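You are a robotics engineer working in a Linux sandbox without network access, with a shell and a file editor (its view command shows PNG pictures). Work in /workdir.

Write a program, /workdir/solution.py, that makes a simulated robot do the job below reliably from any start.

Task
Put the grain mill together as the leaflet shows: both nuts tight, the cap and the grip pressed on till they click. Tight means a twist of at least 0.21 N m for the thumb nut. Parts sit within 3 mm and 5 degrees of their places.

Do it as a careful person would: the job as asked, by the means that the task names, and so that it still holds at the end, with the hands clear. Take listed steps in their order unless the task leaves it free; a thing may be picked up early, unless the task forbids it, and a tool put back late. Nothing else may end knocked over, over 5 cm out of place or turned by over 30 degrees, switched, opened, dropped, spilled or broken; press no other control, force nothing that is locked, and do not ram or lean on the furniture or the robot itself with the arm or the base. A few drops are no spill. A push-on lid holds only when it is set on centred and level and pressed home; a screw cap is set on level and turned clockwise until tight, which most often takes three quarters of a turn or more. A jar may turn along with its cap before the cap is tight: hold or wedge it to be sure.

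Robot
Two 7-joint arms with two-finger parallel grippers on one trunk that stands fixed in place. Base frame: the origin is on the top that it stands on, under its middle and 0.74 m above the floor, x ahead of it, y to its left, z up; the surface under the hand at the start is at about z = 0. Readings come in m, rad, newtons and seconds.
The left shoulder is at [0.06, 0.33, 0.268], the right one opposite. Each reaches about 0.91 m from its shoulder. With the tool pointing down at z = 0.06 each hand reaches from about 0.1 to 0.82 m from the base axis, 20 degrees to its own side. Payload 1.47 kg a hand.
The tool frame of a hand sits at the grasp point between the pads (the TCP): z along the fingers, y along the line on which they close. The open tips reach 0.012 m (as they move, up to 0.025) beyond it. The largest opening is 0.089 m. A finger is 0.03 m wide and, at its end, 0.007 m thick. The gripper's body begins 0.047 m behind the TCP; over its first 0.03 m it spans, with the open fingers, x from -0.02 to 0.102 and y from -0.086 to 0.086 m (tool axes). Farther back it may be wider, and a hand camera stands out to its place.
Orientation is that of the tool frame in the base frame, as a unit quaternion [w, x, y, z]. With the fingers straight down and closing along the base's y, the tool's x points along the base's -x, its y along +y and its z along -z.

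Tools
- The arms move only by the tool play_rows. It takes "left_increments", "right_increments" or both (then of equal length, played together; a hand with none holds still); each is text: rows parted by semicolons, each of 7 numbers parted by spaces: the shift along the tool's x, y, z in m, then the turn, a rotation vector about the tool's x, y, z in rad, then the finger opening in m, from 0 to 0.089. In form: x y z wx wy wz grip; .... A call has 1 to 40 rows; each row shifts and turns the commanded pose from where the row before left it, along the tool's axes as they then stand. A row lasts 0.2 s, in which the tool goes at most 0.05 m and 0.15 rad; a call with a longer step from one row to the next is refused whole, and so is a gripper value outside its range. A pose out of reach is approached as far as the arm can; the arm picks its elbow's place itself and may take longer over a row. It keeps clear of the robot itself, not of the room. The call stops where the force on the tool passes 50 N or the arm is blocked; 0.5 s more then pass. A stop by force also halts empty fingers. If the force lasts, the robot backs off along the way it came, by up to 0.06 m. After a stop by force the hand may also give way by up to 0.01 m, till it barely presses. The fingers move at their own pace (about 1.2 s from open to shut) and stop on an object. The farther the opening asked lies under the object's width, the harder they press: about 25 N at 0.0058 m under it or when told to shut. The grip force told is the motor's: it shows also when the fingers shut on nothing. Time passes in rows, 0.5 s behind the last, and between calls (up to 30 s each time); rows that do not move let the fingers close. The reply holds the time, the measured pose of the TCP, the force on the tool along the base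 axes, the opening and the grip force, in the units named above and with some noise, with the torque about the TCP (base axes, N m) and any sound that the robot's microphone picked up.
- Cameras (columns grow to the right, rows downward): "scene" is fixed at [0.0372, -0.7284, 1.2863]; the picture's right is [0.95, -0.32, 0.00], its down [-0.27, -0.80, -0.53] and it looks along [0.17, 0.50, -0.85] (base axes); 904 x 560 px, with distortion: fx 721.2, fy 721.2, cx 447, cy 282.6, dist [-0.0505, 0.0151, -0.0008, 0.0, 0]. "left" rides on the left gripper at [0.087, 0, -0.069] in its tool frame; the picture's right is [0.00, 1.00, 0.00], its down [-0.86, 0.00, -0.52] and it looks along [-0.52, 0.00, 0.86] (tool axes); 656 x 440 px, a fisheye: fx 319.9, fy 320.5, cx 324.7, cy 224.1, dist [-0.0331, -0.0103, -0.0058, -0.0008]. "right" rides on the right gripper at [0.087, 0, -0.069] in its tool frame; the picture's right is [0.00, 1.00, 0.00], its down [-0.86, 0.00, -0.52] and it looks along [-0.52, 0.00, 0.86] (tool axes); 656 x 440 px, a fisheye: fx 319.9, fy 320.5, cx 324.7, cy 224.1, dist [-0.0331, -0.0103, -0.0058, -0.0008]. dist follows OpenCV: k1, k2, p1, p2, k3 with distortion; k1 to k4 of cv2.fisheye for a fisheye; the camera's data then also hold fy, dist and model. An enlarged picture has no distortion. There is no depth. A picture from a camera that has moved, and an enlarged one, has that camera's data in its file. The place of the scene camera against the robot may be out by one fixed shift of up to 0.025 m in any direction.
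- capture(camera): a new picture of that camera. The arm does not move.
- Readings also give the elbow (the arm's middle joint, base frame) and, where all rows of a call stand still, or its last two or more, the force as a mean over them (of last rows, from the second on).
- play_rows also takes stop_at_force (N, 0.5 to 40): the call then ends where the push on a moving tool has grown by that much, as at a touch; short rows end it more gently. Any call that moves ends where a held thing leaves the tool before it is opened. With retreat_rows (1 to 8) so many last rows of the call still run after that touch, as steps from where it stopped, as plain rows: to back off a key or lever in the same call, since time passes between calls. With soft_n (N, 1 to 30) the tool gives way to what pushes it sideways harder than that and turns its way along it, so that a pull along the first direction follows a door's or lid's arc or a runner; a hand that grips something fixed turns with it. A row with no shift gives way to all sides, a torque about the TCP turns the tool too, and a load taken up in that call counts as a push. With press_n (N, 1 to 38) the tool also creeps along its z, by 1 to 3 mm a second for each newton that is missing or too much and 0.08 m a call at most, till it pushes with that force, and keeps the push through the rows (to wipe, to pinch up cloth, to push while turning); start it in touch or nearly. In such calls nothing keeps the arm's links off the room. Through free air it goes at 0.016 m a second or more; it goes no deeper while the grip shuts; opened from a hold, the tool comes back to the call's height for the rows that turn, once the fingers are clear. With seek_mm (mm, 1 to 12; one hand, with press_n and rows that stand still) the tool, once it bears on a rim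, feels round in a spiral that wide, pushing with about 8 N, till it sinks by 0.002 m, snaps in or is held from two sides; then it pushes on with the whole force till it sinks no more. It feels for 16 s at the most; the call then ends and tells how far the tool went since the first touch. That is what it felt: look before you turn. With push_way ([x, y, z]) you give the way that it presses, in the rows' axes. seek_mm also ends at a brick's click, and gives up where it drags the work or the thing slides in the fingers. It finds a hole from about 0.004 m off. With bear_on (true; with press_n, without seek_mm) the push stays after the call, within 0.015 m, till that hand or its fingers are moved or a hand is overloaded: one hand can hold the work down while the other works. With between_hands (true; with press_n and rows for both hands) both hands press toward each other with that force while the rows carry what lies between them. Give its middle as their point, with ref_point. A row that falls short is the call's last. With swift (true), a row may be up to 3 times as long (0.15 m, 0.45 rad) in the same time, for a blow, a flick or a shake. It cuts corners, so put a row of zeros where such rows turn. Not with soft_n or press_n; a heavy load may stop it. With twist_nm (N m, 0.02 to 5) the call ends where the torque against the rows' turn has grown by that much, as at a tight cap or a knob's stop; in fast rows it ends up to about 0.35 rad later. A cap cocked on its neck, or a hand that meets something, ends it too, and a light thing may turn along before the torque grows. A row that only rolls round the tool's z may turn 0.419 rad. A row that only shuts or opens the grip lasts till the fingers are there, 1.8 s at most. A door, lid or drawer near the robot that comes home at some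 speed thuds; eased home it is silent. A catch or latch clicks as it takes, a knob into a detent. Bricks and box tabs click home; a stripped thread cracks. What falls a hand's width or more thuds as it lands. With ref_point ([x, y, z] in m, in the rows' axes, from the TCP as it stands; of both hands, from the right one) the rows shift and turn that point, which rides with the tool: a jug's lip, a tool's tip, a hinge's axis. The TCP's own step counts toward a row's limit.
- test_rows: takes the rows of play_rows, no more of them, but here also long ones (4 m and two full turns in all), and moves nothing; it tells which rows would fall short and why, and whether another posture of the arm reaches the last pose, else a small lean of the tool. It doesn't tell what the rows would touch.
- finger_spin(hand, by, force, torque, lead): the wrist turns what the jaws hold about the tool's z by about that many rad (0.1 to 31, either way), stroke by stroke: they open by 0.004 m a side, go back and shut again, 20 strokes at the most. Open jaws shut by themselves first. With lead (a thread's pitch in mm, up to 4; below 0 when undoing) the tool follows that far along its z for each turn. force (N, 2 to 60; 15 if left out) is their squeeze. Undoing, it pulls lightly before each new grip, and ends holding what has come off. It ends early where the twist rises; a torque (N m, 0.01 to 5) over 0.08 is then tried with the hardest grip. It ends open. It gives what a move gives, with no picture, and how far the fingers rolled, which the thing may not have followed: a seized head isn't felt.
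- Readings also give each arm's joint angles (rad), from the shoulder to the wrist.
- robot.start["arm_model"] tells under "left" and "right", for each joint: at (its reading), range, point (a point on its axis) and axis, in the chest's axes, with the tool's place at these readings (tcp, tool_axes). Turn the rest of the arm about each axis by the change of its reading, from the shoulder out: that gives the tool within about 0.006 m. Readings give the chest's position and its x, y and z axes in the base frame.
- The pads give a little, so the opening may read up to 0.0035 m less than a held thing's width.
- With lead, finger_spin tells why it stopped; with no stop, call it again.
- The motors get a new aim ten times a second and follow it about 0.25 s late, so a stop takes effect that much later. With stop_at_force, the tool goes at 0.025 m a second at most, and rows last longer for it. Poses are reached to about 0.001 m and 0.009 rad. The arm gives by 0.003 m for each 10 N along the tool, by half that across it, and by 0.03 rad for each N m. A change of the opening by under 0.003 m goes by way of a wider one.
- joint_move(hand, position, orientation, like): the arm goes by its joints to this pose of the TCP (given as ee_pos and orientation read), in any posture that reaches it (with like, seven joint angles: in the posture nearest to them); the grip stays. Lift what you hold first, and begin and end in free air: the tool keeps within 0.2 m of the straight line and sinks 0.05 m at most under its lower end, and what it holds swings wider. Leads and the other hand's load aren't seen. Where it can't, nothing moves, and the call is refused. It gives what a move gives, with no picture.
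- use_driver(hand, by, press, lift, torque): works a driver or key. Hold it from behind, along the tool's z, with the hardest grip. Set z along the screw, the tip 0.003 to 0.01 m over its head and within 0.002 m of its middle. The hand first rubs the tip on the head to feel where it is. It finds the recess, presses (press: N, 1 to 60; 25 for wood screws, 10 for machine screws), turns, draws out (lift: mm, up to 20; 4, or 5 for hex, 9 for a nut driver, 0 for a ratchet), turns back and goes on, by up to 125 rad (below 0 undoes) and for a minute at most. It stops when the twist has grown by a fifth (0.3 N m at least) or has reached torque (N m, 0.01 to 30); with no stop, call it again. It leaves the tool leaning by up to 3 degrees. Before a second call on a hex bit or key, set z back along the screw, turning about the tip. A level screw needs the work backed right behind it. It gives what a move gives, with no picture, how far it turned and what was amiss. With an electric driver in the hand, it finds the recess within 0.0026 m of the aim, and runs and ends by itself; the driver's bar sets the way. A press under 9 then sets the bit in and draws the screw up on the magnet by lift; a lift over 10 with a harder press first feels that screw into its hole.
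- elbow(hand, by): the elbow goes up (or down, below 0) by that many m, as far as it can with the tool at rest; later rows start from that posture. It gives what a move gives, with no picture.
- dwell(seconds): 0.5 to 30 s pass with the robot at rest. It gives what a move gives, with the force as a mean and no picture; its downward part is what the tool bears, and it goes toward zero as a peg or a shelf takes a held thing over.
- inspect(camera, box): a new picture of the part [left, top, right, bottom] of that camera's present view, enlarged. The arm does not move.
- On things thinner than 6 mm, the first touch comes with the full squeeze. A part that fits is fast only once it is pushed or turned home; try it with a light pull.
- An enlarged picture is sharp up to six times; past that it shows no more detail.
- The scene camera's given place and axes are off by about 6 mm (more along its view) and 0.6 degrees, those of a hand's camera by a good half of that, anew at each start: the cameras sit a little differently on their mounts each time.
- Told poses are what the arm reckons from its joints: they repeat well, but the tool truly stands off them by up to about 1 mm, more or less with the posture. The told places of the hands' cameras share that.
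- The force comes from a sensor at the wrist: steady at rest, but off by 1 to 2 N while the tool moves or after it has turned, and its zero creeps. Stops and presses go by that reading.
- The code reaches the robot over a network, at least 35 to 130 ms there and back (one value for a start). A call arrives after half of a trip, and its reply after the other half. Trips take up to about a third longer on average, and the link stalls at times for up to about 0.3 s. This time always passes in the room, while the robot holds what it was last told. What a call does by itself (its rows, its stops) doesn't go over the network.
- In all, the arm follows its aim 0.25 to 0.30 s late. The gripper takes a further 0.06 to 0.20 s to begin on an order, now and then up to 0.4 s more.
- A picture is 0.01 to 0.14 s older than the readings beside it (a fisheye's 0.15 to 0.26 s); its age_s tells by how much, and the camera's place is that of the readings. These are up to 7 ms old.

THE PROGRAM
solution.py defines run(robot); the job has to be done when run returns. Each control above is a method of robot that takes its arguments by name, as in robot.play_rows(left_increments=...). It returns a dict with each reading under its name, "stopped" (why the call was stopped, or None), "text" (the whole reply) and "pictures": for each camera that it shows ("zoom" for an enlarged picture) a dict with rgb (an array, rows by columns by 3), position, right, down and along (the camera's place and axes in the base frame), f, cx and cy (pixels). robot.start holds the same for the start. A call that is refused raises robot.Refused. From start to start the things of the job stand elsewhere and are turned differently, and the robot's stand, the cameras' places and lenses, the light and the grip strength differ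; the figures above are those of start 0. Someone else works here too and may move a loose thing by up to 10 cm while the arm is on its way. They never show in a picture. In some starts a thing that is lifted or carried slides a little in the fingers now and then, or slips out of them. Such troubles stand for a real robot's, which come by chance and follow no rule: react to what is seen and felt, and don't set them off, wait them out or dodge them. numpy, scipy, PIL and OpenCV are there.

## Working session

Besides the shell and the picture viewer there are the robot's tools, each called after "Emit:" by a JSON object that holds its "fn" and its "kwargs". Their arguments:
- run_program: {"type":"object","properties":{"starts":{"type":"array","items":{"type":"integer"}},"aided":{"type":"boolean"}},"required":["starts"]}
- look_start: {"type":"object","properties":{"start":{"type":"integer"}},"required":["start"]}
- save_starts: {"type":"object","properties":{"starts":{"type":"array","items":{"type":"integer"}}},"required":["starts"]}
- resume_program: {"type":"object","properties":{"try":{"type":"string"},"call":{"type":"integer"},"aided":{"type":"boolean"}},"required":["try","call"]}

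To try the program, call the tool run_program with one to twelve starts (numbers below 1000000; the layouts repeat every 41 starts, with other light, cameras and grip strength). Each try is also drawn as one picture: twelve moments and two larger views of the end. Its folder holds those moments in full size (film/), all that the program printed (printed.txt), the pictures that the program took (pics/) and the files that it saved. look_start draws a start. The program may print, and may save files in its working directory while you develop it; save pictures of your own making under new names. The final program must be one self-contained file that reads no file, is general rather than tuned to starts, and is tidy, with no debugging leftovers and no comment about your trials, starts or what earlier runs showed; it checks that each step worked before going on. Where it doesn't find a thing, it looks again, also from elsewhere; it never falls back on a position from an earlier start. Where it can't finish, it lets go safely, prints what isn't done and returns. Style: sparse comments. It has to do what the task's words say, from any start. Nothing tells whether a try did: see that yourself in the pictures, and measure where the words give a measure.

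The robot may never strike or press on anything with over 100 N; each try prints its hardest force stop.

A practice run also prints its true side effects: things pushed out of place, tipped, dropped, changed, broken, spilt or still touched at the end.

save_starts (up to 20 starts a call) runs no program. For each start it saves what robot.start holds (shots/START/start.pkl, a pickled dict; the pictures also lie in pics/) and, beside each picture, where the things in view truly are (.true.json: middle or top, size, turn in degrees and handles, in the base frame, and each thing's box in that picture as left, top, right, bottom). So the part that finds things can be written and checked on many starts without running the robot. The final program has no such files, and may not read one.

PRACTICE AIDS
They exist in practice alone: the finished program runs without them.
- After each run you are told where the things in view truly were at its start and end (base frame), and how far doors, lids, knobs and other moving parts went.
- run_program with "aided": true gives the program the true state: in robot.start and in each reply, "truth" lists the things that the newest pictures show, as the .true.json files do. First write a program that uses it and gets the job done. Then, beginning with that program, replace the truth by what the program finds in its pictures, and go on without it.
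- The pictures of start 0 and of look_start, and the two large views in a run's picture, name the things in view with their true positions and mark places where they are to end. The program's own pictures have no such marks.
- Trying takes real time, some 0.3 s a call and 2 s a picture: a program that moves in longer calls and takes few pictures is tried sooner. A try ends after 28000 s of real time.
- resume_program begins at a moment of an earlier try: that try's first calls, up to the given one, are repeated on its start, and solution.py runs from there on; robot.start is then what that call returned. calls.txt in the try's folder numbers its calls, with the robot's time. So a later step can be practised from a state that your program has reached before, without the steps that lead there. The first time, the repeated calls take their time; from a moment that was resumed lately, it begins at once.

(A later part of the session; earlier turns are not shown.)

```bash
cd /workdir && cat src/c_parts.py
```

```text
# ---------------------------------------------------------------- the gripper

DOWN = np.diag([-1.0, 1.0, -1.0, 1.0])
MOUNT = shift(87, 0, -69) @ turn(y=-31.13) @ turn(z=90)
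OPEN = 89.0


def hand_at(point, yaw=0.0, tilt=0.0):
    """Fingers down, the camera toward -x at yaw 0; tilt leans the hand to the camera's side."""
    return shift(*point) @ turn(z=yaw) @ DOWN @ turn(y=-tilt)


def tip_reach(opening):
    return np.sqrt(55 ** 2 - (opening / 2 - 9.5) ** 2) - 30.4


@functools.lru_cache(None)
def gripper(opening):
    """The gripper's solids in the tool frame."""
    pad, tip = opening / 2, tip_reach(opening)
    knuckle = np.interp(opening, [0, 30, 89], [56, 67, 87])
    back = np.interp(opening, [0, 30, 89], [-36, -43, -67])
    cube = shift(92, 0, -83.5) @ turn(y=-31)
    blocks = [np.vstack([corners((-20, 30), (-50, 50), (-47,)), corners((-38, 38), (-44, 44), (-150,))]),
              corners((-58, -25), (-18, 18), (-122, -82)),
              apply(cube, corners((-13, 13), (-13, 13), (-13, 13))),
              apply(cube, corners((-70, -13), (-6, 6), (-9, 3)))]
    for mirror in np.array([(1, 1, 1), (1, -1, 1)]):
        blocks += [corners((-15.5, 15.5), (pad, pad + 7), (tip - 38, tip)) * mirror,
                   corners((-9, 9), (pad + 7, pad + 14), (tip - 40, tip - 10)) * mirror,
                   np.vstack([corners((-14, 14), (pad + 2, pad + 20), (tip - 39,)),
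                              corners((-11, 11), (knuckle - 52, knuckle), (back + 4,))]) * mirror,
                   corners((-8, 8), (45, knuckle), (back - 20, back + 4)) * mirror]
    shape = Shape()
    for block in blocks:
        shape.solid(block)
    return shape


def clasp(width, tip, yaw=0.0, tilt=0.0, x=0.0, y=0.0, inset=9.0):
    """Tool pose for gripping round the upright line at x, y, the fingers' lowest corner at height tip."""
    hand = hand_at((x, y, tip), yaw, tilt) @ shift(-15 * np.sign(tilt), 0, -tip_reach(width))
    return shift(*apply(turn(z=yaw), (-inset * np.sign(tilt), 0, 0))) @ hand


@dataclass(eq=False)
class Grasp:
    pose: np.ndarray
    width: float
    cost: float = 0.0
    rest: np.ndarray = None  # how the part lies once it is set down, if not in the usual way

    @property
    def opening(self):
        return min(OPEN, round(self.width + 12))


# ---------------------------------------------------------------- the parts
# The mill's frame lies on the table under the spindle: x along the rods, y away from the drawer.

UPRIGHT = np.eye(4)
SIDE, OVER = (0, 90), (0, 180)


@dataclass(eq=False)
class Part:
    name: str
    shape: Shape
    face: float               # height of the face by which it is searched for
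    colour: str
    probes: np.ndarray        # points that show that colour
    period: float = 0.0       # turn after which it looks the same; 0 if round
    grasps: list = ()         # with which it can be fitted
    holds: list = ()          # further ones, good for moving it to a better spot
    seat: np.ndarray = None   # its place in the mill's frame
    gates: tuple = (0,)       # heights over the seat at which it meets a step of its mate, highest first
    rests: tuple = (UPRIGHT,)  # how it can lie on the table, the usual way first
    waists: tuple = ()        # where to grip it once it has fallen over, if not round its middle
    pose: np.ndarray = None   # None while it is missing
    last: np.ndarray = None   # where it lay before it went missing
    strayed: bool = False     # it has gone missing, so it may lie in any way and on anything
    fitted: bool = False

    @property
    def turns(self):
        return [turn(z=a) for a in np.arange(0, 360, self.period or 15)]

    def alike(self, pose):
        """The poses in which it looks and lies the same."""
        return [pose @ t for t in self.turns if (pose @ t)[2, :3] @ pose[2, :3] > 0.97]

    def nearest(self, pose, other):
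        """Of the poses that look like pose, the one that is turned least against other."""
        return max((pose @ t for t in self.turns), key=lambda p: np.trace(other[:3, :3].T @ p[:3, :3]))

    def lose(self):
        self.last = self.last if self.pose is None else self.pose
        self.pose, self.fitted, self.strayed = None, False, True

    def bottom(self, pose):
        return apply(pose, self.shape.hull)[:, 2].min()

    def lying(self, x, y, yaw=0.0, rest=None):
        pose = shift(x, y) @ turn(z=yaw) @ (self.rests[0] if rest is None else rest)
        return shift(z=-self.bottom(pose)) @ pose

    def focus(self, pose):
        """The point over its middle at the height of the outline that shows from above."""
        x, y, z = self.shape.middle
        return apply(pose, (x, y, self.face if upright(pose) else z if lean(pose) < 135 else 0))

    def spins(self, pose, arc):
        """The pose in all headings, so close together that the rim moves by arc from one to the next."""
        pivot, period = self.focus(pose), self.period if abs(pose[2, 2]) > 0.9 else 360
        reach = norm((apply(pose, self.shape.hull) - pivot)[:, :2], axis=1).max()
        count = int(np.radians(period) * reach / arc) + 1
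        return [spun(pose, pivot, yaw) for yaw in np.linspace(0, period, count, endpoint=False)]

    def girth_grasp(self, waist, axle, toward, floors):
        """Grips the waist, closing along axle. floors: (up, gap) that the fingers keep over its lowest point."""
        hand = shift(*waist)
        hand[:3, :3] = np.c_[np.cross(axle, toward), axle, toward]
        for up, gap in floors:
            tips = apply(hand, corners(both(15.5), (0,), (10,))) @ up
            hand = shift(*up * max(0, (self.shape.hull @ up).min() + gap - tips.min())) @ hand
        x, y, z = apply(inv(hand), self.shape.cloud).T
        across = y[(abs(x) < 15.5) & (z < 10)]
        if len(across) and np.ptp(across) < OPEN - 6:
            width = np.ptp(across)
            grasp = Grasp(hand @ shift(0, across.min() + width / 2, 10 - tip_reach(width)), width)
            if gripper(grasp.opening).distance(apply(inv(grasp.pose), self.shape.cloud)).min() > 2:
                return grasp

    def turnings(self, pose, rests=None):
        """Grasps by which it is tipped a quarter turn toward upright, or at a cost just moved as it lies."""
        up, grasps = pose[2, :3], []
        rests = rests or [rest for rest in self.rests if lean(rest) < lean(pose)]
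        for rest, waist, side in itertools.product(rests, self.waists or [self.shape.middle], both(1)):
            axle = np.cross(up, rest[2, :3])
            for angle in (36, 45, 54, 0, 20, -20) * bool(norm(axle) > 0.6):
                toward = -apply(turn(*unit(axle) * angle), up)
                floors = [(up, 1.5), (rest[2, :3], min(1.5, self.shape.high[2] - 19))][:1 + (angle > 20)]
                grasp = self.girth_grasp(waist, side * unit(axle), toward, floors)
                if grasp:
                    as_it_lies = shift(*-self.focus(pose)) @ pose
                    grasp.rest, grasp.cost = (rest, 0) if angle > 20 else (as_it_lies, 20)
                    grasps.append(grasp)
        return grasps


def upright(pose):
    return lean(pose) < 40


def fallen(shape, *tips):
    return [turn(*tip) @ shift(*-shape.middle) for tip in tips]


def both(value):
    return -value, value


def sheet(xs, ys, z, n=6):
    return corners(np.linspace(*xs, n), np.linspace(*ys, n), (z,))


def leaning(width, tip, tilts, yaws=(0,), cost=0.0, **where):
    return [Grasp(clasp(width, tip, yaw, tilt, **where), width, cost + abs(tilt) / 10)
            for yaw in yaws for tilt in tilts]


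def side_holds(width, tip, top, yaws=(0,)):
    """Grasps for a part that lies close to something; its sides are upright from tip to top."""
    holds = leaning(width, tip, [0], yaws)
    for tilt, (share, cost) in itertools.product((-20, 20, -40, 40, -58), ((0.3, 0), (0.65, 2))):
        inset = min(32 * share, share * (top - tip) / np.tan(np.radians(abs(tilt))))
        holds += leaning(width, tip, [tilt], yaws, cost, inset=inset)
    return holds


RODS = both(72)
DECK = 62


def make_mill():
    s = Shape().frame(both(94.8), both(65), DECK - 0.3, 16).box(both(95), both(65), (0, DECK - 0.3))
    s.circle(8.15, DECK).box(both(95), (-100, -65), (0, 8)).line((-42, -65, 48), (42, -65, 48))
    for side in both(1):
        s.drum(3.9, DECK, 187, 72 * side, n=12).circle(3.1, 188, 72 * side, n=16)
        s.circle(3.15, DECK, 22 * side, -23.4, 12)
        s.box(both(11), sorted((26.5 * side, 30 * side)), (DECK, DECK + 5))
        s.box(sorted((95 * side, 117 * side)), both(11), (0, 4))
        s.line((42 * side, -65, 8), (42 * side, -65, 48), 5)
    return Part('mill', s, DECK, 'wood', sheet(both(88), both(58), DECK, 8), 360)


def make_rack():
    s = Shape().frame(both(119.2), both(84.5), 8, 16).box(both(119.2), both(84.5), (0, 8))
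    s.frame((27.4, 42.5), (-70.8, -48), 26, 3).box((27, 43), (-71, -48), (8, 26))
    s.drum(3, 8, 24, -40.5, -59.3, n=0).drum(11, 8, 34, -85, n=0)
    for x in both(45):
        s.box((x - 5, x + 5), (41, 79), (8, 20))
    return Part('rack', s, 8, 'wood', sheet(both(110), (-76, 30), 8, 8), 360)


def make_drawer():
    s = Shape().frame(both(40), both(57.7), 36.3, 12).frame(both(35.7), both(53.1), 36.3, 10)
    s.frame(both(40), both(57.6), 0).box(both(40), both(57.6), (0, 36.3))
    s.frame(both(3.9), (-83.6, -57.7), 33.6, 4).box(both(3.9), (-83.6, -57), (13, 33.6))
    grasps = []
    for width, x, cost in ((80.5, 0, 0), (4.5, -37.8, 2), (4.5, 37.8, 2)):
        grasps += leaning(width, 12, (0, -25, 25), both(90), cost, x=x, y=-15, inset=14)
        grasps += leaning(width, 16, (-45, 42), both(90), cost, x=x, y=-15, inset=6)
    return Part('meal drawer', s, 36.3, 'wood', sheet(both(34), both(52), 34), 360, grasps, (),
                shift(0, -2.7, 8))


def make_bush():
    s = Shape().circle(10.55, 24).circle(6.27, 24, n=24).circle(5.3, 23, n=24).circle(7.9, 0, n=24)
    s.drum(10.95, 12, 23).drum(7.92, 0, 12).circle(5.3, 0, n=24).circle(10.95, 12, n=24)
    return Part('bearing bush', s, 24, 'brass', np.vstack([ring(9, 22), ring(9, 14)]), 0,
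                [Grasp(clasp(22, 13.5), 22)], side_holds(22, 8, 23), shift(z=50), (12,),
                (UPRIGHT, *fallen(s, SIDE, OVER)))


def make_bed():
    rim = ring(28.95, 18, n=48)
    curved = rim[abs(rim[:, 1]) < 25]
    s = Shape()
    for z in (0, 18):
        s.circle(11.6, z).edge(curved - (0, 0, z), np.cross([0, 0, 1], curved))
        for y in both(26):
            s.line((-13, y, z), (13, y, z))
    for a, y in itertools.product(range(0, 360, 30), both(0.67)):
        s.line(*apply(turn(z=a) @ shift(18.66, 2.08, 18) @ turn(z=22), [(-5, y, 0), (5, y, 0)]), 2)
    rim[:, 1] = rim[:, 1].clip(-26, 26)
    s.solid(np.vstack([rim, rim - (0, 0, 18)]))
    yaws = range(45, 136, 15)
    grasps = [Grasp(clasp(58, 3, yaw), 58) for yaw in yaws]
    return Part('bed stone', s, 18, 'grey', ring(20, 18), 180, grasps,
                side_holds(58, 2, 16, yaws) + side_holds(52, 2, 16), shift(z=DECK), (12, 5),
                (UPRIGHT, *fallen(s, (90, 0), OVER)))


def make_spindle():
    s = Shape().circle(2.25, 159, n=12).drum(3, 150, 158).box(both(3.5), both(3.5), (121, 147), 8)
    s.drum(5, 74, 119, n=10).box(both(5), both(5), (31, 70), 10)
    s.circle(9.35, 30.4).circle(9.45, 24).drum(9.5, 24, 30.4, n=2).drum(5, 1, 24).circle(5, 1, n=24)
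    s.frame(both(5), both(5), 30.5, 4)
    grasps = leaning(7, 122.5, (0, -20, 20), inset=10)
    return Part('spindle', s, 140, '', ring(2, 140), 90, grasps, (), shift(z=50), (24,),
                (UPRIGHT, *fallen(s, (0, 93))), [(0, 0, 62)])


def make_runner():
    s = Shape().frame(both(5.28), both(5.28), 20, 6).circle(28.3, 20).circle(28.7, 0).drum(28.95, 0, 19)
    s.circle(29, 7).circle(29, 13)
    for x, y in ((17, 0), (0, 17), (-17, 0), (0, -17)):
        s.circle(3.45, 20, x, y, 8)
    yaws = range(0, 90, 10)
    grasps = [Grasp(clasp(58, 1.5, yaw, 35), 58) for yaw in yaws]
    return Part('runner stone', s, 20, 'wood', np.vstack([ring(24, 20), ring(11, 20)]), 90, grasps,
                side_holds(58, 2, 18, range(0, 90, 15)), shift(z=80.5), (128, 118, 90, 43))


def make_worm():
    s = Shape().frame(both(5.25), both(5.25), 22).circle(10.95, 22).circle(11.4, 0).drum(11.9, 0, 21)
    yaws = range(0, 90, 10)
    grasps = [Grasp(clasp(23, 1.5, yaw, 33), 23) for yaw in yaws]
    return Part('feed worm', s, 22, 'red', np.vstack([ring(9, 21), ring(9, 10)]), 90, grasps,
                side_holds(23, 3, 21, range(0, 90, 15)), shift(z=100.5), (108, 98, 70, 23),
                (UPRIGHT, *fallen(s, SIDE)))


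def make_case():
    s = Shape().circle(32.85, 54).circle(37.9, 54).circle(38, 0).drum(37.9, 0, 54)
    for side in both(1):
        s.circle(4.65, 8, 72 * side, n=12).line((86 * side, -12, 8), (86 * side, 12, 8), 4)
        s.box(sorted((36 * side, 86 * side)), both(12), (0, 8))
        for y, z in itertools.product(both(12), (0, 8)):
            s.line((36 * side, y, z), (86 * side, y, z), 6)
    grasps = [Grasp(clasp(76, 18, 90, 35, inset=13), 76)]
    probes = np.vstack([ring(35.5, 53), sheet((42, 64), both(7), 7, 3), sheet((-64, -42), both(7), 7, 3)])
    return Part('stone case', s, 54, 'green', probes, 180, grasps,
                side_holds(76, 22, 50, range(0, 180, 15)), shift(z=DECK), (126,))


def make_hopper():
    s = Shape().circle(51.45, 46, n=48).circle(56, 46, n=48).circle(32.5, 0)
    s.drum(37.7, 8, 46, top=55.9, n=10).drum(32.5, 0, 8, n=2)
    wall = shift(51.3, 0, 46) @ turn(y=25.5)
    grasps = [Grasp(wall @ clasp(9, -24, yaw), 9) for yaw in both(90)]
    return Part('grain hopper', s, 46, 'wood', np.vstack([ring(52, 43), ring(40, 32)]), 0, grasps, (),
                shift(z=108), (101, 8))


def make_pillar(x):
    s = Shape().circle(8.6, 90, n=24).circle(5.63, 90, n=16).circle(4.4, 88.7, n=16).circle(8.8, 0, n=24)
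    s.drum(9, 0, 88.7, n=14)
    grasps = [Grasp(clasp(18, 68) @ shift(aside), 18) for aside in both(4)]
    grasps += leaning(18, 64, both(20), inset=8)
    return Part('pillar', s, 90, '', ring(7, 90), 0, grasps, (), shift(x, 0, 70), (118,),
                (UPRIGHT, *fallen(s, SIDE)))


def make_bridge():
    s = Shape().frame(both(85.8), both(11.9), 12, 10).circle(5.63, 12, n=16).box(both(86), both(12), (0, 12))
    for x, y in zip(RODS, both(11.9)):
        s.circle(4.55, 12, x, n=16).line((-86, y, 12), (86, y, 12), 14).line((-86, y, 0), (86, y, 0), 14)
    grasps = [Grasp(clasp(24, -2, yaw), 24) for yaw in (0, 180)]
    return Part('bridge bar', s, 12, 'green', sheet(both(80), both(8), 11), 180, grasps, (),
                shift(z=160), (49, 39, 28, 11), (UPRIGHT, *fallen(s, (90, 0))))


def make_nut(x):
    s = Shape().circle(13.4, 15).circle(5.06, 15, n=20).circle(4.35, 14.1, n=20).circle(14, 0)
    s.drum(14.1, 0, 14.1)
    return Part('thumb nut', s, 15, 'brass', np.vstack([ring(11, 14), ring(12, 5)]), 0,
                [Grasp(clasp(28, 2), 28)], side_holds(28, 1.5, 14), shift(x, 0, 172), (16, 8),
                (UPRIGHT, *fallen(s, SIDE)))


def make_crank():
    s = Shape().frame(both(3.75), both(3.75), 26, 5).circle(10.75, 26).circle(10.6, 0).drum(11, 0, 25.4)
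    s.drum(4, 26, 43, 75).circle(3.15, 43.7, 75, n=12).box((0, 85.4), both(7.8), (18.5, 25.5))
    s.line((85.4, -7, 25.5), (85.4, 7, 25.5), 5)
    for y, z in itertools.product(both(7.8), (18.5, 25.5)):
        s.line((8, y, z), (85, y, z), 12)
    grasps = [Grasp(clasp(22, 8, yaw), 22) for yaw in (0, 180)]
    grasps += [Grasp(clasp(15.6, 15, yaw, x=28), 15.6, 1.5) for yaw in (0, 180)]
    holds = leaning(15.6, 12, (-20, 20, -40, 36, -58), (0, 180), x=32, inset=4)
    holds += leaning(8, 27.5, (0, -22, 22, -42), range(0, 360, 20), 4, x=75, inset=5)
    probes = np.vstack([sheet((12, 66), both(4), 25), ring(8, 25, n=8)])
    return Part('crank', s, 26, 'red', probes, 360, grasps, holds, shift(z=172), (37, 27),
                (turn(y=14), *fallen(s, (90, 0), (-90, 0), (0, 192))), [(30, 0, 22), (75, 0, 46)])


def make_cap():
    s = Shape().circle(10.8, 14.7, n=48).circle(10.9, 0).circle(4, 0).drum(10.95, 0, 14.7)
    return Part('spindle cap', s, 14.7, 'black', ring(8, 12), 0, [Grasp(clasp(22, 2), 22)],
                side_holds(22, 1.5, 14.7), shift(z=200), (9,), (UPRIGHT, *fallen(s, SIDE, OVER)))


def make_grip():
    s = Shape().circle(11, 0).circle(5, 0, n=16).drum(11, 0, 17).drum(11, 17, 34, top=14.4).drum(14.4, 34, 41, top=13.8, n=3)
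    s.drum(13.8, 41, 46.5, top=11, n=2).drum(11, 46.5, 49, top=4.5, n=2).circle(14.4, 34).circle(13.7, 41.5)
    return Part('crank grip', s, 38, 'wood', np.vstack([ring(10, 38), ring(4, 38, n=4)]), 0,
                [Grasp(clasp(28.5, 18), 28.5)], side_holds(28.5, 14, 34), shift(75, 0, 198), (18,),
                (UPRIGHT, *fallen(s, (0, 84.3))))
```

```bash
cd /workdir && cat src/d_vision.py src/e_kin.py
```

```text
# ---------------------------------------------------------------- vision

def ramp(values, low, high):
    return np.clip((values - low) / (high - low), 0, 1)


def colour_cast(rgb):
    """The camera's tint, taken from the grey table and walls."""
    log = np.log(rgb[:300:2, 80:-80:2].reshape(-1, 3) + 16.0)
    log -= log.mean(1, keepdims=True)
    cast = np.median(log, axis=0)
    for share in (70, 55, 40):
        away = norm(log - cast, axis=1)
        cast = np.median(log[away <= np.percentile(away, share)], axis=0)
    return cast


class View:
    """A hand camera's picture, with the pose of the hand that took it."""

    def __init__(self, picture, arm):
        self.arm, self.tool, self.fingers = arm, arm.pose.copy(), gripper(round(arm.width))
        self.lens = picture
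        self.load = [(arm.load.shape, arm.pose @ arm.hold)] if arm.load else []
        self.size = np.array(picture['rgb'].shape[1::-1])
        self.log = cv2.GaussianBlur(np.log(picture['rgb'].astype(np.float32) + 16), (0, 0), 0.8)
        self.grain = max(0.012, 1.5 * float(np.median(norm(self.log[2::4, ::4] - self.log[:-2:4, ::4], axis=2))))

    @property
    def camera(self):
        return self.tool @ self.arm.mount

    def pixels(self, points):
        return project(self.lens, apply(inv(self.camera), points))

    def edges(self, shape, pose, blockers=()):
        """The edge points and tangents of shape that this picture can show, in the shape's frame."""
        eye = self.camera[:3, 3]
        points, tangents, seen = shape.outline(apply(inv(pose), eye))
        world = apply(pose, points)
        uv = self.pixels(world)
        seen = seen & ((uv > 4) & (uv < self.size - 5)).all(1)
        load = [held for held in self.load if held[0] is not shape]
        for solid, place in ((shape, pose), (self.fingers, self.tool), *load, *blockers):
            back = inv(place)
            seen &= ~solid.hides(apply(back, eye), apply(back, world), 0.25 if solid is not self.fingers else -0.3)
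        return points[seen], tangents[seen]

    def steps(self, uv, normals, reach):
        """Offsets (px) and strengths of the changes of colour across each edge point."""
        along = np.arange(-reach - 2, reach + 3)
        grid = uv[:, None] + along[:, None] * normals[:, None]
        side = normals[:, None, ::-1] * (1, -1)
        profile = np.mean([sample(self.log, grid + k * side) for k in (-3, -1.5, 0, 1.5, 3)], axis=0)
        slope = norm(profile[:, 2:] - profile[:, :-2], axis=2) / 2
        a, b, c = slope[:, :-2], slope[:, 1:-1], slope[:, 2:]
        peak = (b >= a) & (b > c)
        offsets = along[2:-2] + peak * 0.5 * (a - c) / np.minimum(a - 2 * b + c, -1e-9)
        return offsets, peak * b * b / (b * b + self.grain ** 2)

    def tint(self, colour, log):
        """How much each pixel has the named colour, 0 to 1."""
        red, green, blue = np.moveaxis(log - self.arm.cast, -1, 0)
        a, b = red - green, green - blue
        if colour == 'wood':
            return ramp(a, 0.06, 0.12) * ramp(b, 0.06, 0.12) * ramp(b - 2.2 * a, 0.2, 0.05)
        if colour == 'brass':
            return ramp(b - 1.5 * a, 0.03, 0.15) * ramp(a, -0.12, -0.04) * ramp(b, 0.08, 0.2)
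        if colour == 'red':
            return ramp(a - 2 * abs(b), 0.1, 0.25)
        if colour == 'green':
            return ramp(-a, 0.08, 0.16)
        neutral = ramp(np.hypot(a, b), 0.25, 0.15)
        if colour == 'black':
            return neutral * ramp(np.median(self.log[::8, ::8, 1]) - green, 0.05, 0.4)
        return neutral if colour == 'grey' else np.ones_like(a)

    def colour_match(self, part, pose):
        world, back = apply(pose, part.probes), inv(self.tool)
        world = world[~self.fingers.hides(self.arm.mount[:3, 3], apply(back, world))]
        return float(self.tint(part.colour, sample(self.log, self.pixels(world)[None])).mean()) if len(world) else 0.0


def project(lens, points):
    across = np.maximum(norm(points[..., :2], axis=-1, keepdims=True), 1e-9)
    angle = np.arctan2(across, points[..., 2:])
    if lens.get('model') == 'fisheye':
        bent = angle * np.polyval([*lens['dist'][::-1], 1], np.minimum(angle, 1.1) ** 2)
    else:
        bent = np.tan(np.minimum(angle, 1.5))
    return points[..., :2] * (bent / across) * (lens['f'], lens.get('fy', lens['f'])) + (lens['cx'], lens['cy'])


def sample(image, uv):
    return cv2.remap(image, uv.astype(np.float32), None, cv2.INTER_LINEAR, borderMode=cv2.BORDER_REPLICATE)


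def search(view, part, poses, reach, cell, count=3):
    """Slides each of the poses over the table by up to reach; gives the best (score, pose) pairs."""
    eye, centre = view.camera[:3, 3], part.focus(poses[0])
    wide, radius = reach > 60, norm((apply(poses[0], part.shape.hull) - centre)[:, :2], axis=1).max()
    margin = int(1.3 * radius / cell) + 4 + (0 if wide else int(20 / cell))
    span = np.arange(-margin - int(reach / cell), margin + int(reach / cell) + 1) * cell
    plane = centre + np.stack(np.broadcast_arrays(span[None], span[:, None], 0), -1)
    coarse = cell * view.lens['f'] / norm(centre - eye)
    patch = sample(cv2.GaussianBlur(view.log, (0, 0), max(0.3, 0.35 * coarse)), view.pixels(plane))
    gy, gx = np.gradient(patch, axis=(0, 1))
    energy = (gx * gx + gy * gy).sum(2) + 0.06 ** 2
    field = np.dstack([(gx * gx - gy * gy).sum(2) / energy, 2 * (gx * gy).sum(2) / energy,
                       view.tint(part.colour, patch)]).astype(np.float32)

    def flatten(points):
        flat = points if wide else eye + (points - eye) * (centre[2] - eye[2]) / (points[:, 2:] - eye[2])
        return (flat - centre)[:, :2] / cell + margin

    best, which = -9.0, 0
    for index, pose in enumerate(poses):
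        if wide and not upright(pose):
            above = apply(inv(pose), centre + (0, 0, 1000))
            points, tangents, seen = part.shape.outline(above)
            seen &= ~part.shape.hides(above, points)
            points, tangents, probes = points[seen], tangents[seen], part.probes
        elif wide:
            level = abs(part.shape.points[:, 2] - part.face) < 4.5
            points, tangents = part.shape.points[level], part.shape.tangents[level]
            probes = part.probes[abs(part.probes[:, 2] - part.face) < 15]
        else:
            (points, tangents), probes = view.edges(part.shape, pose), part.probes
        at = flatten(apply(pose, points))
        tx, ty = unit(flatten(apply(pose, points + 0.1 * tangents)) - at).T
        kernel = np.zeros((2 * margin + 1, 2 * margin + 1, 3), np.float32)
        for where, values in ((at, np.c_[ty * ty - tx * tx, -2 * tx * ty, 0 * tx]),
                              (flatten(apply(pose, probes)), np.tile((0, 0, 1), (len(probes), 1)))):
            inside = (abs(where - margin) < margin).all(1)
            u, v = where[inside].round().astype(int).T
            np.add.at(kernel, (v, u), values[inside] * 0.5 / max(8, len(u)))
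        score = cv2.matchTemplate(field, kernel, cv2.TM_CCORR)
        best, which = np.maximum(best, score), np.where(score > best, index, which)
    found = []
    for _ in range(count):
        v, u = np.unravel_index(best.argmax(), best.shape)
        found.append((float(best[v, u]), shift(span[u + margin], span[v + margin]) @ poses[which[v, u]]))
        cv2.circle(best, (int(u), int(v)), int((20 if wide else 3) / cell) + 1, -9.0, -1)
    return found


def contrast(views, bright, dark, offsets):
    """The offset at which the bright points stand out most against the dark ones, with its score."""
    score = 0
    for view in views:
        a, b = (sample(view.log, view.pixels(offsets[:, None] + p)) - view.arm.cast for p in (bright, dark))
        score = score + np.tanh(4 * (a.min(2) - b.min(2))).mean(1) / len(views)
    return score.max(), offsets[score.argmax()]


def adjust(sights, model, spread, widths):
    """Least squares on edges. sights: (view, points, tangents); model(values) gives each sight's pose in
    its camera; spread: how far each value is expected to stray from 0; widths: search widths in mm.
    Gives the values and, for each sight, the share of its edges that were met."""
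    values, spread = np.zeros(len(spread)), np.asarray(spread, float)
    free = np.flatnonzero(spread)
    for width in widths:
        poses = model(values)
        nudged = [model(values + 0.01 * np.eye(len(values))[i]) for i in free]
        H, g, shares = np.diag(spread[free] ** -2.0), -values[free] / spread[free] ** 2, []
        for k, (view, points, tangents) in enumerate(sights):
            local = apply(poses[k], points)
            uv = project(view.lens, local)
            normals = unit(project(view.lens, apply(poses[k], points + 0.1 * tangents)) - uv)[:, ::-1] * (1, -1)
            scale = view.lens['f'] / np.median(local[:, 2])
            sigma = max(width * scale, 1.0)
            offsets, strengths = view.steps(uv, normals, int(2.5 * sigma) + 1)
            weights = strengths * np.exp(-0.5 * (offsets / sigma) ** 2)
            error, weight = offsets[np.arange(len(uv)), weights.argmax(1)], weights.max(1)
            J = np.array([((project(view.lens, apply(n[k], points)) - uv) * normals).sum(1) / 0.01 for n in nudged])
            trust = weight / max(sigma, 0.3 * scale) ** 2
            H, g = H + (J * trust) @ J.T, g + (J * trust) @ error
            shares.append(float(weight.mean()))
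        values[free] += np.linalg.solve(H, g)
    return values, shares


def narrowing(width):
    return np.r_[np.geomspace(width, 0.2, 8), 0.2, 0.2]


def fit(views, shape, pose, spread, width=1.5, pivot=None, blockers=()):
    """Moves pose till the shape's edges meet the pictures'. spread counts in the frame pivot."""
    pivot = shift(*pose[:3, 3]) if pivot is None else pivot
    sights = [(view, *view.edges(shape, pose, blockers)) for view in views]
    sights = [sight for sight in sights if len(sight[1]) >= 10]
    if not sights:
        return 0.0, pose
    before, after = [inv(sight[0].camera) @ pivot for sight in sights], inv(pivot) @ pose
    values, shares = adjust(sights, lambda v: [b @ twist(v) @ after for b in before], spread, narrowing(width))
    return float(np.mean(shares)), pivot @ twist(values) @ after


def best_of(results):
    return max(results, key=lambda result: result[0])


# ---------------------------------------------------------------- kinematics

class Chain:
    """An arm's joints. All methods work on batches."""

    def __init__(self, start, side):
        model = start['arm_model'][side]
        chest = shift(*np.multiply(start['chest position'], 1000))
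        self.at = np.array(model['at'])
        self.low, self.high = np.array(model['range']).T
        self.axes = unit(np.array(model['axis']))
        self.points = apply(chest, np.multiply(model['point'], 1000))
        self.tool = chest @ shift(*np.multiply(model['tcp'], 1000))
        self.tool[:3, :3] = np.transpose(model['tool_axes'])
        self.skews = np.array([np.cross(np.eye(3), a) for a in self.axes])
        self.shoulder = self.points[0]

    def links(self, q):
        d = (np.atleast_2d(q) - self.at)[:, :, None, None]
        steps = np.tile(np.eye(4), (len(d), 7, 1, 1))
        steps[..., :3, :3] += np.sin(d) * self.skews + (1 - np.cos(d)) * (self.skews @ self.skews)
        steps[..., :3, 3] = self.points - (steps[..., :3, :3] @ self.points[:, :, None])[..., 0]
        for i in range(1, 7):
            steps[:, i] = steps[:, i - 1] @ steps[:, i]
        return steps

    def forward(self, q):
        """The tool's pose, and each joint's point and axis."""
        links = self.links(q)
        points = (links[..., :3, :3] @ self.points[:, :, None])[..., 0] + links[..., :3, 3]
        return links[:, 6] @ self.tool, points, (links[..., :3, :3] @ self.axes[:, :, None])[..., 0]

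    def solve(self, poses, q, rounds=25, keep_swivel=True):
        """Joint angles near q for the poses, and how far (rad) they are from a limit; -1 if out of reach."""
        q = np.array(q, float)
        for _ in range(rounds):
            tool, points, axes = self.forward(q)
            spin = Rotation.from_matrix(poses[:, :3, :3] @ tool[:, :3, :3].transpose(0, 2, 1)).as_rotvec()
            error = np.c_[(poses[:, :3, 3] - tool[:, :3, 3]) / 300, spin]
            J = np.concatenate([np.cross(axes, tool[:, None, :3, 3] - points) / 300, axes], 2)
            J[:, 2] *= not keep_swivel
            step = (J @ np.linalg.solve(J.transpose(0, 2, 1) @ J + 1e-3 * np.eye(6), error[..., None]))[..., 0]
            q += step / np.maximum(1, abs(step).max(1, keepdims=True) / 0.4)
            q[:, 3] = q[:, 3].clip(0.5, 3.4)
        q[:, ::2] = wrap(q[:, ::2], 2 * np.pi)
        room = np.minimum(np.minimum(q - self.low, self.high - q).min(1), q[:, 3] - 0.6)
        return q, np.where(abs(error).max(1) < 2e-3, room, -1)

    def postures(self, poses, swivel):
        """Elbow-up solutions with the third joint set to swivel."""
        sign = np.sign(self.axes[0, 2])
        wrist = poses[:, :3, 3] - 247 * poses[:, :3, 2] - self.shoulder
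        bearing = np.arctan2(wrist[:, 1], wrist[:, 0])
        q = np.tile([0, -0.1, 0, 2.1, 0, 1.1, 0], (len(poses), 1))
        q[:, 0], q[:, 2] = sign * bearing - swivel, swivel
        q[:, 6] = sign * (bearing - np.arctan2(poses[:, 1, 1], poses[:, 0, 1]) - np.pi / 2)
        return self.solve(poses, q)
```

```bash
cd /workdir && cat src/f_arm.py src/g_room.py
```

```text
# ---------------------------------------------------------------- the arms

class Lost(Trouble):
    """A part is not where it was thought to be."""


# link, centre in the zero posture (from the right shoulder) and radius of the balls that fill an arm
LINK_BALLS = np.array([
    (0, 0, 0, 0, 56), (1, 0, 72, 0, 56), (1, 0, 72, 80, 55), (1, 0, 20, 150, 55), (2, 0, -10, 215, 54),
    (2, 10, -50, 265, 54), (2, 52, -72, 293, 52), (3, 52, 0, 293, 52), (3, 10, -72, 340, 50),
    (3, -25, -55, 390, 48), (3, -25, 0, 395, 50), (3, -25, 0, 465, 48), (4, -25, -30, 530, 38),
    (4, -25, -58, 580, 36), (4, -25, -52, 635, 46), (5, -25, 10, 635, 50), (5, -101, 0, 625, 48),
    (5, -101, 0, 690, 45), (5, -101, 0, 725, 42)], float)
HAND_BALLS = np.array([(0, -45, -50, 45), (0, 45, -50, 45), (88, 0, -84, 24)], float)
BALL_RADII = np.r_[LINK_BALLS[:, 4], HAND_BALLS[:, 3]]


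class Arm:
    """One arm: its readings, its camera and its plain moves."""

    def __init__(self, robot, side):
        self.robot, self.side, self.sign = robot, side, 1 if side == 'left' else -1
        self.chain = Chain(robot.start, side)
        self.load, self.grasp, self.hold, self.clamp, self.heard = None, None, None, None, ''
        self.read(robot.start)
        self.aim, self.grip, self.trail = self.pose.copy(), OPEN, []
        self.mount, self.base = MOUNT.copy(), None
        self.lens = robot.start['pictures'][side]
        self.cast = colour_cast(self.lens['rgb'])
        self.ball_links = np.r_[LINK_BALLS[:, 0].astype(int), 6, 6, 6]
        zero = self.chain.links(np.zeros(7))[0]
        centres = [apply(inv(zero[link]), self.chain.shoulder + centre * (1, -self.sign, 1))
                   for link, centre in zip(self.ball_links, LINK_BALLS[:, 1:4])]
        self.ball_centres = np.vstack([centres, apply(self.chain.tool, HAND_BALLS[:, :3])])

    def balls(self, q):
        links = self.chain.links(q)[:, self.ball_links]
        return (links[..., :3, :3] @ self.ball_centres[:, :, None])[..., 0] + links[..., :3, 3]

    def read(self, reply):
        self.reply = reply
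        self.pose = shift(*np.multiply(reply[self.side + '_ee_pos'], 1000))
        self.pose[:3, :3] = Rotation.from_quat(np.roll(reply[self.side + '_orientation'], -1)).as_matrix()
        self.q = np.array(reply[self.side + '_joint angles'])
        self.width = 1000 * reply[self.side + '_grip_width']
        self.force = np.array(reply[self.side + '_contact_force'])
        self.heard += str(reply.get('heard', ''))

    def capture(self):
        time.sleep(0.2)
        return View(self.robot.capture(camera=self.side)['pictures'][self.side], self)

    def zoom(self, point, radius):
        local = apply(inv(self.pose @ self.mount), point)
        size = np.array(self.lens['rgb'].shape[1::-1])
        half = np.clip(self.lens['f'] * np.arctan2(radius, norm(local)), 40, size[0] / 2)
        half = np.minimum(half, size / 2)
        centre = project(self.lens, local).clip(half, size - half)
        time.sleep(0.2)
        box = [int(v) for v in (*(centre - half), *(centre + half))]
        return View(self.robot.inspect(camera=self.side, box=box)['pictures']['zoom'], self)

    def arrive(self, aim):
        """Notes where a call has left the hand, and whether it still has its load."""
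        self.aim = aim if norm(aim[:3, 3] - self.pose[:3, 3]) < 5 else self.pose.copy()
        if self.load:
            self.load.pose = self.pose @ self.hold
            if abs(self.width - self.clamp) > 3 or 'left the tool' in str(self.reply['stopped']):
                self.load.pose = None
                self.load.lose()
                self.load = None
                raise Lost('it slipped out of the fingers')

    def rows(self, poses):
        steps = [inv(a) @ b for a, b in zip([self.aim, *poses], poses)]
        rows = [(*step[:3, 3] / 1000, *np.radians(rotvec(step)), self.grip / 1000) for step in steps]
        return {self.side + '_increments': ';'.join(' '.join(f'{value:.6f}' for value in row) for row in rows)}

    def line(self, goals, step):
        poses = [self.aim]
        for goal, length in zip(goals, np.broadcast_to(step, len(goals))):
            poses += between(poses[-1], goal, length)
        return poses[1:]

    def reaches(self, *goals):
        return 'fall short' not in self.robot.test_rows(**self.rows(self.line(goals, 30)[:40]))['text']

    def play(self, poses, **options):
        """Plays one row to each pose. False if a touch that was waited for ended the call."""
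        self.trail.append(self.aim)
        self.read(self.robot.play_rows(**self.rows(poses), **options))
        stopped = self.reply['stopped']
        if 'press_n' in options or stopped and 'twist_nm' in options:
            self.arrive(self.pose.copy())
        elif stopped:
            self.arrive(min([self.aim, *self.line(poses, 0.2)], key=lambda pose: norm(pose - self.pose)))
        else:
            self.arrive(poses[-1])
        if (stopped and not options) or 'out of reach' in self.reply['text'] and self.aim is not poses[-1]:
            raise Trouble(f'the {self.side} arm was held up')
        return not stopped

    def move(self, *goals, step=35.0, **options):
        return self.follow(self.line(goals, step), **options)

    def follow(self, poses, **options):
        first = (len(poses) - 1) % 40 + 1
        return all(self.play(poses[max(0, end - 40):end], **options) for end in range(first, len(poses) + 1, 40))

    def retreat(self):
        """Goes back up the way it came down."""
        for pose in self.trail[::-1]:
            if pose[2, 3] > self.aim[2, 3] - 2 and norm(pose[:3, 3] - self.aim[:3, 3]) > 5:
                self.move(pose, step=12 if self.load else 25)
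        self.trail = []

        self.grip = float(np.clip(opening, 0, OPEN))
        self.play([self.aim])

    def press(self, force, poses=None, **options):
        """Pushes straight down while it goes through the poses."""
        self.play(poses or [self.aim] * 4, press_n=force, push_way=(-self.aim[2, :3]).tolist(), **options)

    def roll(self, angle, step=22.0, pitch=0.0, **options):
        angles = np.linspace(0, angle, max(1, int(np.ceil(abs(angle) / step))) + 1)[1:]
        return self.play([self.aim @ shift(z=pitch * a / 360) @ turn(z=a) for a in angles], **options)

    def swing(self, pose, q):
        quaternion = np.roll(Rotation.from_matrix(pose[:3, :3]).as_quat(), 1)
        try:
            self.read(self.robot.joint_move(hand=self.side, position=(pose[:3, 3] / 1000).tolist(),
                                            orientation=quaternion.tolist(), like=q.tolist()))
        except self.robot.Refused:
            return False
        self.trail = []
        self.arrive(self.pose.copy() if self.reply['stopped'] else pose)
        return not self.reply['stopped']


def between(start, goal, step):
    """Poses along the straight way, at most step and 8 degrees apart."""
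    way, spin = goal[:3, 3] - start[:3, 3], rotvec(inv(start) @ goal)
    n = int(max(1, np.ceil(norm(way) / step), np.ceil(norm(spin) / 8)))
    return [shift(*way * k) @ start @ turn(*spin * k) for k in np.arange(1, n + 1) / n]


# ---------------------------------------------------------------- the room

SWIVELS = np.array([0, 0.3, -0.3, 0.6, -0.6, 1, -1])
CRUISE = 275  # height of the tool between two places


def distances(points, obstacles, limit):
    """How far each point is from the nearest obstacle, up to limit."""
    nearest = np.full(len(points), float(limit))
    low, high = points.min(0), points.max(0)
    for shape, pose in obstacles:
        middle = apply(pose, shape.middle)
        if norm(middle - middle.clip(low, high)) < shape.radius + limit:
            local = (points - pose[:3, 3]) @ pose[:3, :3]
            near = np.maximum(shape.low - local, local - shape.high).max(1) < nearest
            if near.any():
                nearest[near] = np.minimum(nearest[near], shape.distance(local[near]))
    return nearest


def robot_stand(arms):
    pole = Shape().drum(50, 0, 85).box((-135, 65), both(30), (80, 102))
    shapes = [pole.solid(np.vstack([ring(20, 100), ring(20, 900, -143)]))]
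    for x, y, _ in (arm.chain.shoulder for arm in arms):
        shapes.append(Shape().drum(64, 0, 12, x, y).drum(48, 12, 215, x, y)
                      .box((x - 85, x), (y - 25, y + 25), (0, 70)))
    return [(shape, np.eye(4)) for shape in shapes]


def keep_out(arms):
    """The zones round its own stand into which the robot refuses to put a hand."""
    column, clamp = Shape().drum(68, 0, 180).drum(96, 180, 340), Shape().box((-145, 76), both(41), (70, 113))
    return [(clamp, np.eye(4)), *((column, shift(*arm.chain.shoulder[:2])) for arm in arms)]


def raised(pose, height):
    return shift(z=max(0.0, height - pose[2, 3])) @ pose


@dataclass(eq=False)
class Stance:
    """A way down to a piece of work: tool poses from the highest on, and the joint angles at the highest."""
    cost: float
    arm: Arm
    leg: np.ndarray
    q: np.ndarray


def cheapest(stances):
    best = min(stances, key=lambda stance: stance.cost, default=None)
    if best is None or best.cost == np.inf:
        raise Trouble('no free way to it')
    return best


class Room:
    """What stands where, and the arms' ways among it."""

    def __init__(self, robot):
        self.arms = [Arm(robot, side) for side in ('left', 'right')]
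        self.mill, self.rack = make_mill(), make_rack()
        self.parts = [make_drawer(), make_bush(), make_bed(), make_spindle(), make_runner(), make_worm(),
                      make_case(), make_hopper(), *map(make_pillar, RODS), make_bridge(), *map(make_nut, RODS),
                      make_crank(), make_cap(), make_grip()]
        self.fixtures, self.keep_out = robot_stand(self.arms), keep_out(self.arms)
        self.active, self.dead_ends, self.random = self.arms[0], [], np.random.default_rng(0)
        self.corner = np.array([2000.0, 2000.0])

    def part(self, name):
        return next(part for part in self.parts if part.name == name)

    def seat(self, part):
        crank = self.part('crank')
        swung = heading(crank.pose) - heading(self.mill.pose) if part.name == 'crank grip' and crank.fitted else 0
        return self.mill.pose @ turn(z=swung) @ part.seat

    def on_course(self, part, pose):
        """True if the part, at this pose, is on its seat or has begun to go onto it."""
        if part.seat is None:
            return False
        x, y, z = (inv(self.seat(part)) @ pose)[:3, 3]
        if part.name == 'meal drawer':
            return abs(x) < 6 and -105 < y < 5 and abs(z) < 5
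        return np.hypot(x, y) < 6 and -5 < z < part.gates[0] + 3 and lean(pose) < 10

    def assembly(self):
        return [self.mill, *(part for part in self.parts if part.fitted)]

    def loose(self):
        held = [arm.load for arm in self.arms]
        return [part for part in self.parts if part.pose is not None and not part.fitted and part not in held]

    def obstacles(self, *ignored):
        ignored += tuple(arm.load for arm in self.arms)
        return self.fixtures + [(thing.shape, thing.pose) for thing in (self.mill, self.rack, *self.parts)
                                if thing.pose is not None and thing not in ignored]

    def floor(self, point):
        """The height of the table, rack or mill under the point."""
        heights = np.array([0, 8, DECK])
        ground = [(thing.shape, thing.pose) for thing in (self.mill, self.rack) if thing.pose is not None]
        return heights[np.sum(distances(corners(*point[:2, None], (4, 50)), ground, 1) < 0)]

    def other(self, arm):
        return self.arms[arm is self.arms[0]]

    def rest(self, arm):
        """Where the arm waits while the other one works."""
        x, y, _ = arm.chain.shoulder
        out = min(250 * arm.sign, self.corner[1] - 160 - y)
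        pose = hand_at((x + 210, y + out, 460 - 0.25 * abs(out)), 180)
        return Stance(0, arm, pose[None], arm.chain.postures(pose[None], 0)[0][0])

    def hand_gaps(self, tools, cloud, obstacles, limit=15):
        points = np.vstack([apply(tool, cloud) for tool in tools])
        return distances(points, obstacles, limit).reshape(len(tools), -1).min(1)

    def arm_gaps(self, arm, q, other_q):
        """For each posture, the gap between the arm's links and all else."""
        balls, others = arm.balls(q), self.other(arm).balls(other_q)[0]
        gaps = distances(balls[:, 2:-3].reshape(-1, 3), self.obstacles(), 130).reshape(len(balls), -1)
        gaps = np.minimum(gaps, balls[:, 2:-3, 2]) - BALL_RADII[2:-3]
        mutual = norm(balls[:, :, None] - others, axis=3) - BALL_RADII - BALL_RADII[:, None]
        own = norm(balls[:, 14:, None] - balls[:, None, :4], axis=3) - BALL_RADII[:4] - BALL_RADII[14:, None]
        return np.min([gaps.min(1), mutual.min((1, 2)) - 25, own.min((1, 2))], axis=0)

    def stances(self, arm, legs, costs=0.0):
        """For each leg, the best posture in which the arm can follow it."""
        legs, costs = np.array(legs), np.zeros(len(legs)) + costs
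        for tried in self.dead_ends:
            apart = norm((legs[:, -1] - tried.leg[-1]) * (60, 60, 60, 1), axis=(1, 2))
            costs += 8 * ramp(apart, 60, 20) * (tried.arm is arm)
        stances = [Stance(np.inf, arm, leg, None) for leg in legs]
        open_legs = np.flatnonzero(costs < np.inf)
        if not len(open_legs):
            return stances
        poses, swivel = np.repeat(legs[open_legs], len(SWIVELS), 0), np.tile(SWIVELS, len(open_legs))
        waiting = self.rest(self.other(arm)).q
        q, slack = arm.chain.postures(poses[:, -1], swivel)
        gap = self.arm_gaps(arm, q, waiting)
        for k in reversed(range(poses.shape[1] - 1)):
            lower, (q, more) = q, arm.chain.solve(poses[:, k], q, 12, keep_swivel=False)
            slack = np.minimum(slack, np.where(abs(q - lower).max(1) < 2, more, -1))
            gap = np.minimum(gap, self.arm_gaps(arm, q, waiting))
        wrist = poses[:, -1, :2, 3] - 247 * poses[:, -1, :2, 2] - arm.chain.shoulder[:2]
        cost = (1.5 * abs(swivel) + 0.15 * abs(q[:, 6]) + 4 * ramp(slack, 0.6, 0.1) + 4 * ramp(gap, 60, 10)
                + 3 * ramp(abs(norm(wrist, axis=1) - 390), 80, 350))
        cost = np.where((slack > 0.08) & (gap > 10), cost, np.inf).reshape(len(open_legs), -1)
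        for i, row, postures in zip(open_legs, cost, q.reshape(len(open_legs), -1, 7)):
            stances[i] = Stance(costs[i] + row.min(), arm, legs[i], postures[row.argmin()])
        return stances

    def crowding(self, leg, opening, obstacles):
        """The cost of the hand's nearness to the obstacles along a leg."""
        cloud, obstacles = gripper(opening).cloud, obstacles + self.keep_out
        tools = (tool for upper, lower in zip(leg[-2::-1], leg[::-1]) for tool in between(lower, upper, 6))
        tool, least = leg[-1], 12 * (apply(leg[-1], cloud)[:, 2].min() > 0.3)
        while tool is not None and least > 0.3:
            gap = self.hand_gaps([tool], cloud, obstacles, 50)[0]
            tool, least = next(itertools.islice(tools, max(0, int(gap / 6)), None), None), min(least, gap)
        return 8 * ramp(least, 12, 0) ** 2 if least > 0.3 else np.inf

    def scraping(self, leg, cloud, obstacles):
        """The same for a held part, which may touch things where the leg ends."""
        tools = [tool for upper, lower in zip(leg, leg[1:]) for tool in between(upper, lower, 18)]
        gaps = self.hand_gaps(tools, cloud, obstacles, 8)
        return 3 * ramp(gaps.min(), 8, 0) if gaps.min() > min(1, gaps[-1] - 1) else np.inf

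    def sweep(self, arm, start, goal):
        """Tool poses and joint angles of an even move of the joints."""
        count = int((abs(goal - start) * (1, 1, 1, 1, 0.6, 0.6, 0.25)).max() / 0.06) + 3
        q = np.linspace(start, goal, count)
        return arm.chain.forward(q)[0], q

    def clearances(self, arm, q):
        """For each posture in mid-air, the gaps round the hand, round the columns and round the links."""
        tools, cloud = arm.chain.forward(q)[0], gripper(round(arm.width)).cloud[::4]
        if arm.load:
            cloud = np.vstack([cloud, apply(arm.hold, arm.load.shape.cloud[::3])])
        low = (tools[:, 2, :3] @ cloud.T).min(1) + tools[:, 2, 3]
        return np.array([np.minimum(self.hand_gaps(tools, cloud, self.obstacles(), 40), low - 70),
                         self.hand_gaps(tools, cloud, self.keep_out, 25) + 15, self.arm_gaps(arm, q, self.other(arm).q)])

    def passable(self, arm, start, goal):
        clearances = self.clearances(arm, self.sweep(arm, start, goal)[1])
        return all(gaps.min() > min(25, gaps[0] - 3, gaps[-1] - 3) for gaps in clearances)

    def route(self, arm, goal, detour=False):
        """Postures to pass on the way to goal: the shortest free path through a cloud of random ones."""
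        if not detour and self.passable(arm, arm.q, goal):
            return []
        blend = self.random.uniform(-0.4, 1.4, (500, 1)).clip(0, 1)
        vias = arm.q + blend * (goal - arm.q) + self.random.normal(0, (0.6, 0.4, 0.4, 0.4, 0.3, 0.3, 0.3), (500, 7))
        vias = vias.clip(arm.chain.low + 0.15, arm.chain.high - 0.15)
        nodes = np.vstack([arm.q, goal, vias[(self.clearances(arm, vias) > 35).all(0) & (vias[:, 3] > 0.8)][:70]])
        lengths = (norm(nodes[:, None] - nodes, axis=2) + 0.5) ** 1.2
        lengths[0, 1] = lengths[1, 0] = np.inf
        free = functools.lru_cache(None)(lambda a, b: self.passable(arm, nodes[a], nodes[b]))
        for _ in range(600):
            following, path = dijkstra(lengths, indices=1, return_predecessors=True)[1], [0]
            while following[path[-1]] >= 0:
                path.append(following[path[-1]])
            blocked = [edge for edge in zip(path, path[1:]) if not free(*edge)]
            if path[-1] == 1 and not blocked:
                return nodes[path[1:-1]]
            for a, b in blocked:
                lengths[a, b] = lengths[b, a] = np.inf
        raise Trouble(f'the {arm.side} arm finds no way')

    def swing(self, arm, goal, pose=None):
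        """Moves by the joints, in pieces short enough for the tool to keep near a straight line."""
        tools, q = self.sweep(arm, arm.q, goal)
        way = tools[:, :3, 3]
        bulge = norm(way - np.linspace(way[0], way[-1], len(way)), axis=1).max()
        if bulge > 130 or way[:, 2].min() < way[[0, -1], 2].min() - 30:
            return self.swing(arm, q[len(q) // 2]) and self.swing(arm, goal, pose)
        return arm.swing(tools[-1] if pose is None else pose, goal)

    def travel(self, stance):
        arm = stance.arm
        if abs(arm.q - stance.q).max() < 0.1 and norm(arm.pose[:3, 3] - stance.leg[0][:3, 3]) < 3:
            return
        for attempt in range(4):
            route = self.route(arm, stance.q, attempt > 0)
            if all(self.swing(arm, q) for q in route) and self.swing(arm, stance.q, stance.leg[0]):
                return
        raise Trouble(f'the {arm.side} arm cannot go there')

    def go(self, stance):
        """Brings the stance's arm to the top of its leg, with the other one out of the way."""
        self.travel(self.rest(self.other(stance.arm)))
        self.active = stance.arm
        self.travel(stance)
        if len(stance.leg) > 2 and not stance.arm.reaches(*stance.leg[1:], *stance.leg[1::-1]):
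            self.dead_ends.append(stance)
            raise Trouble('the hand cannot get there')
        return stance.arm
```

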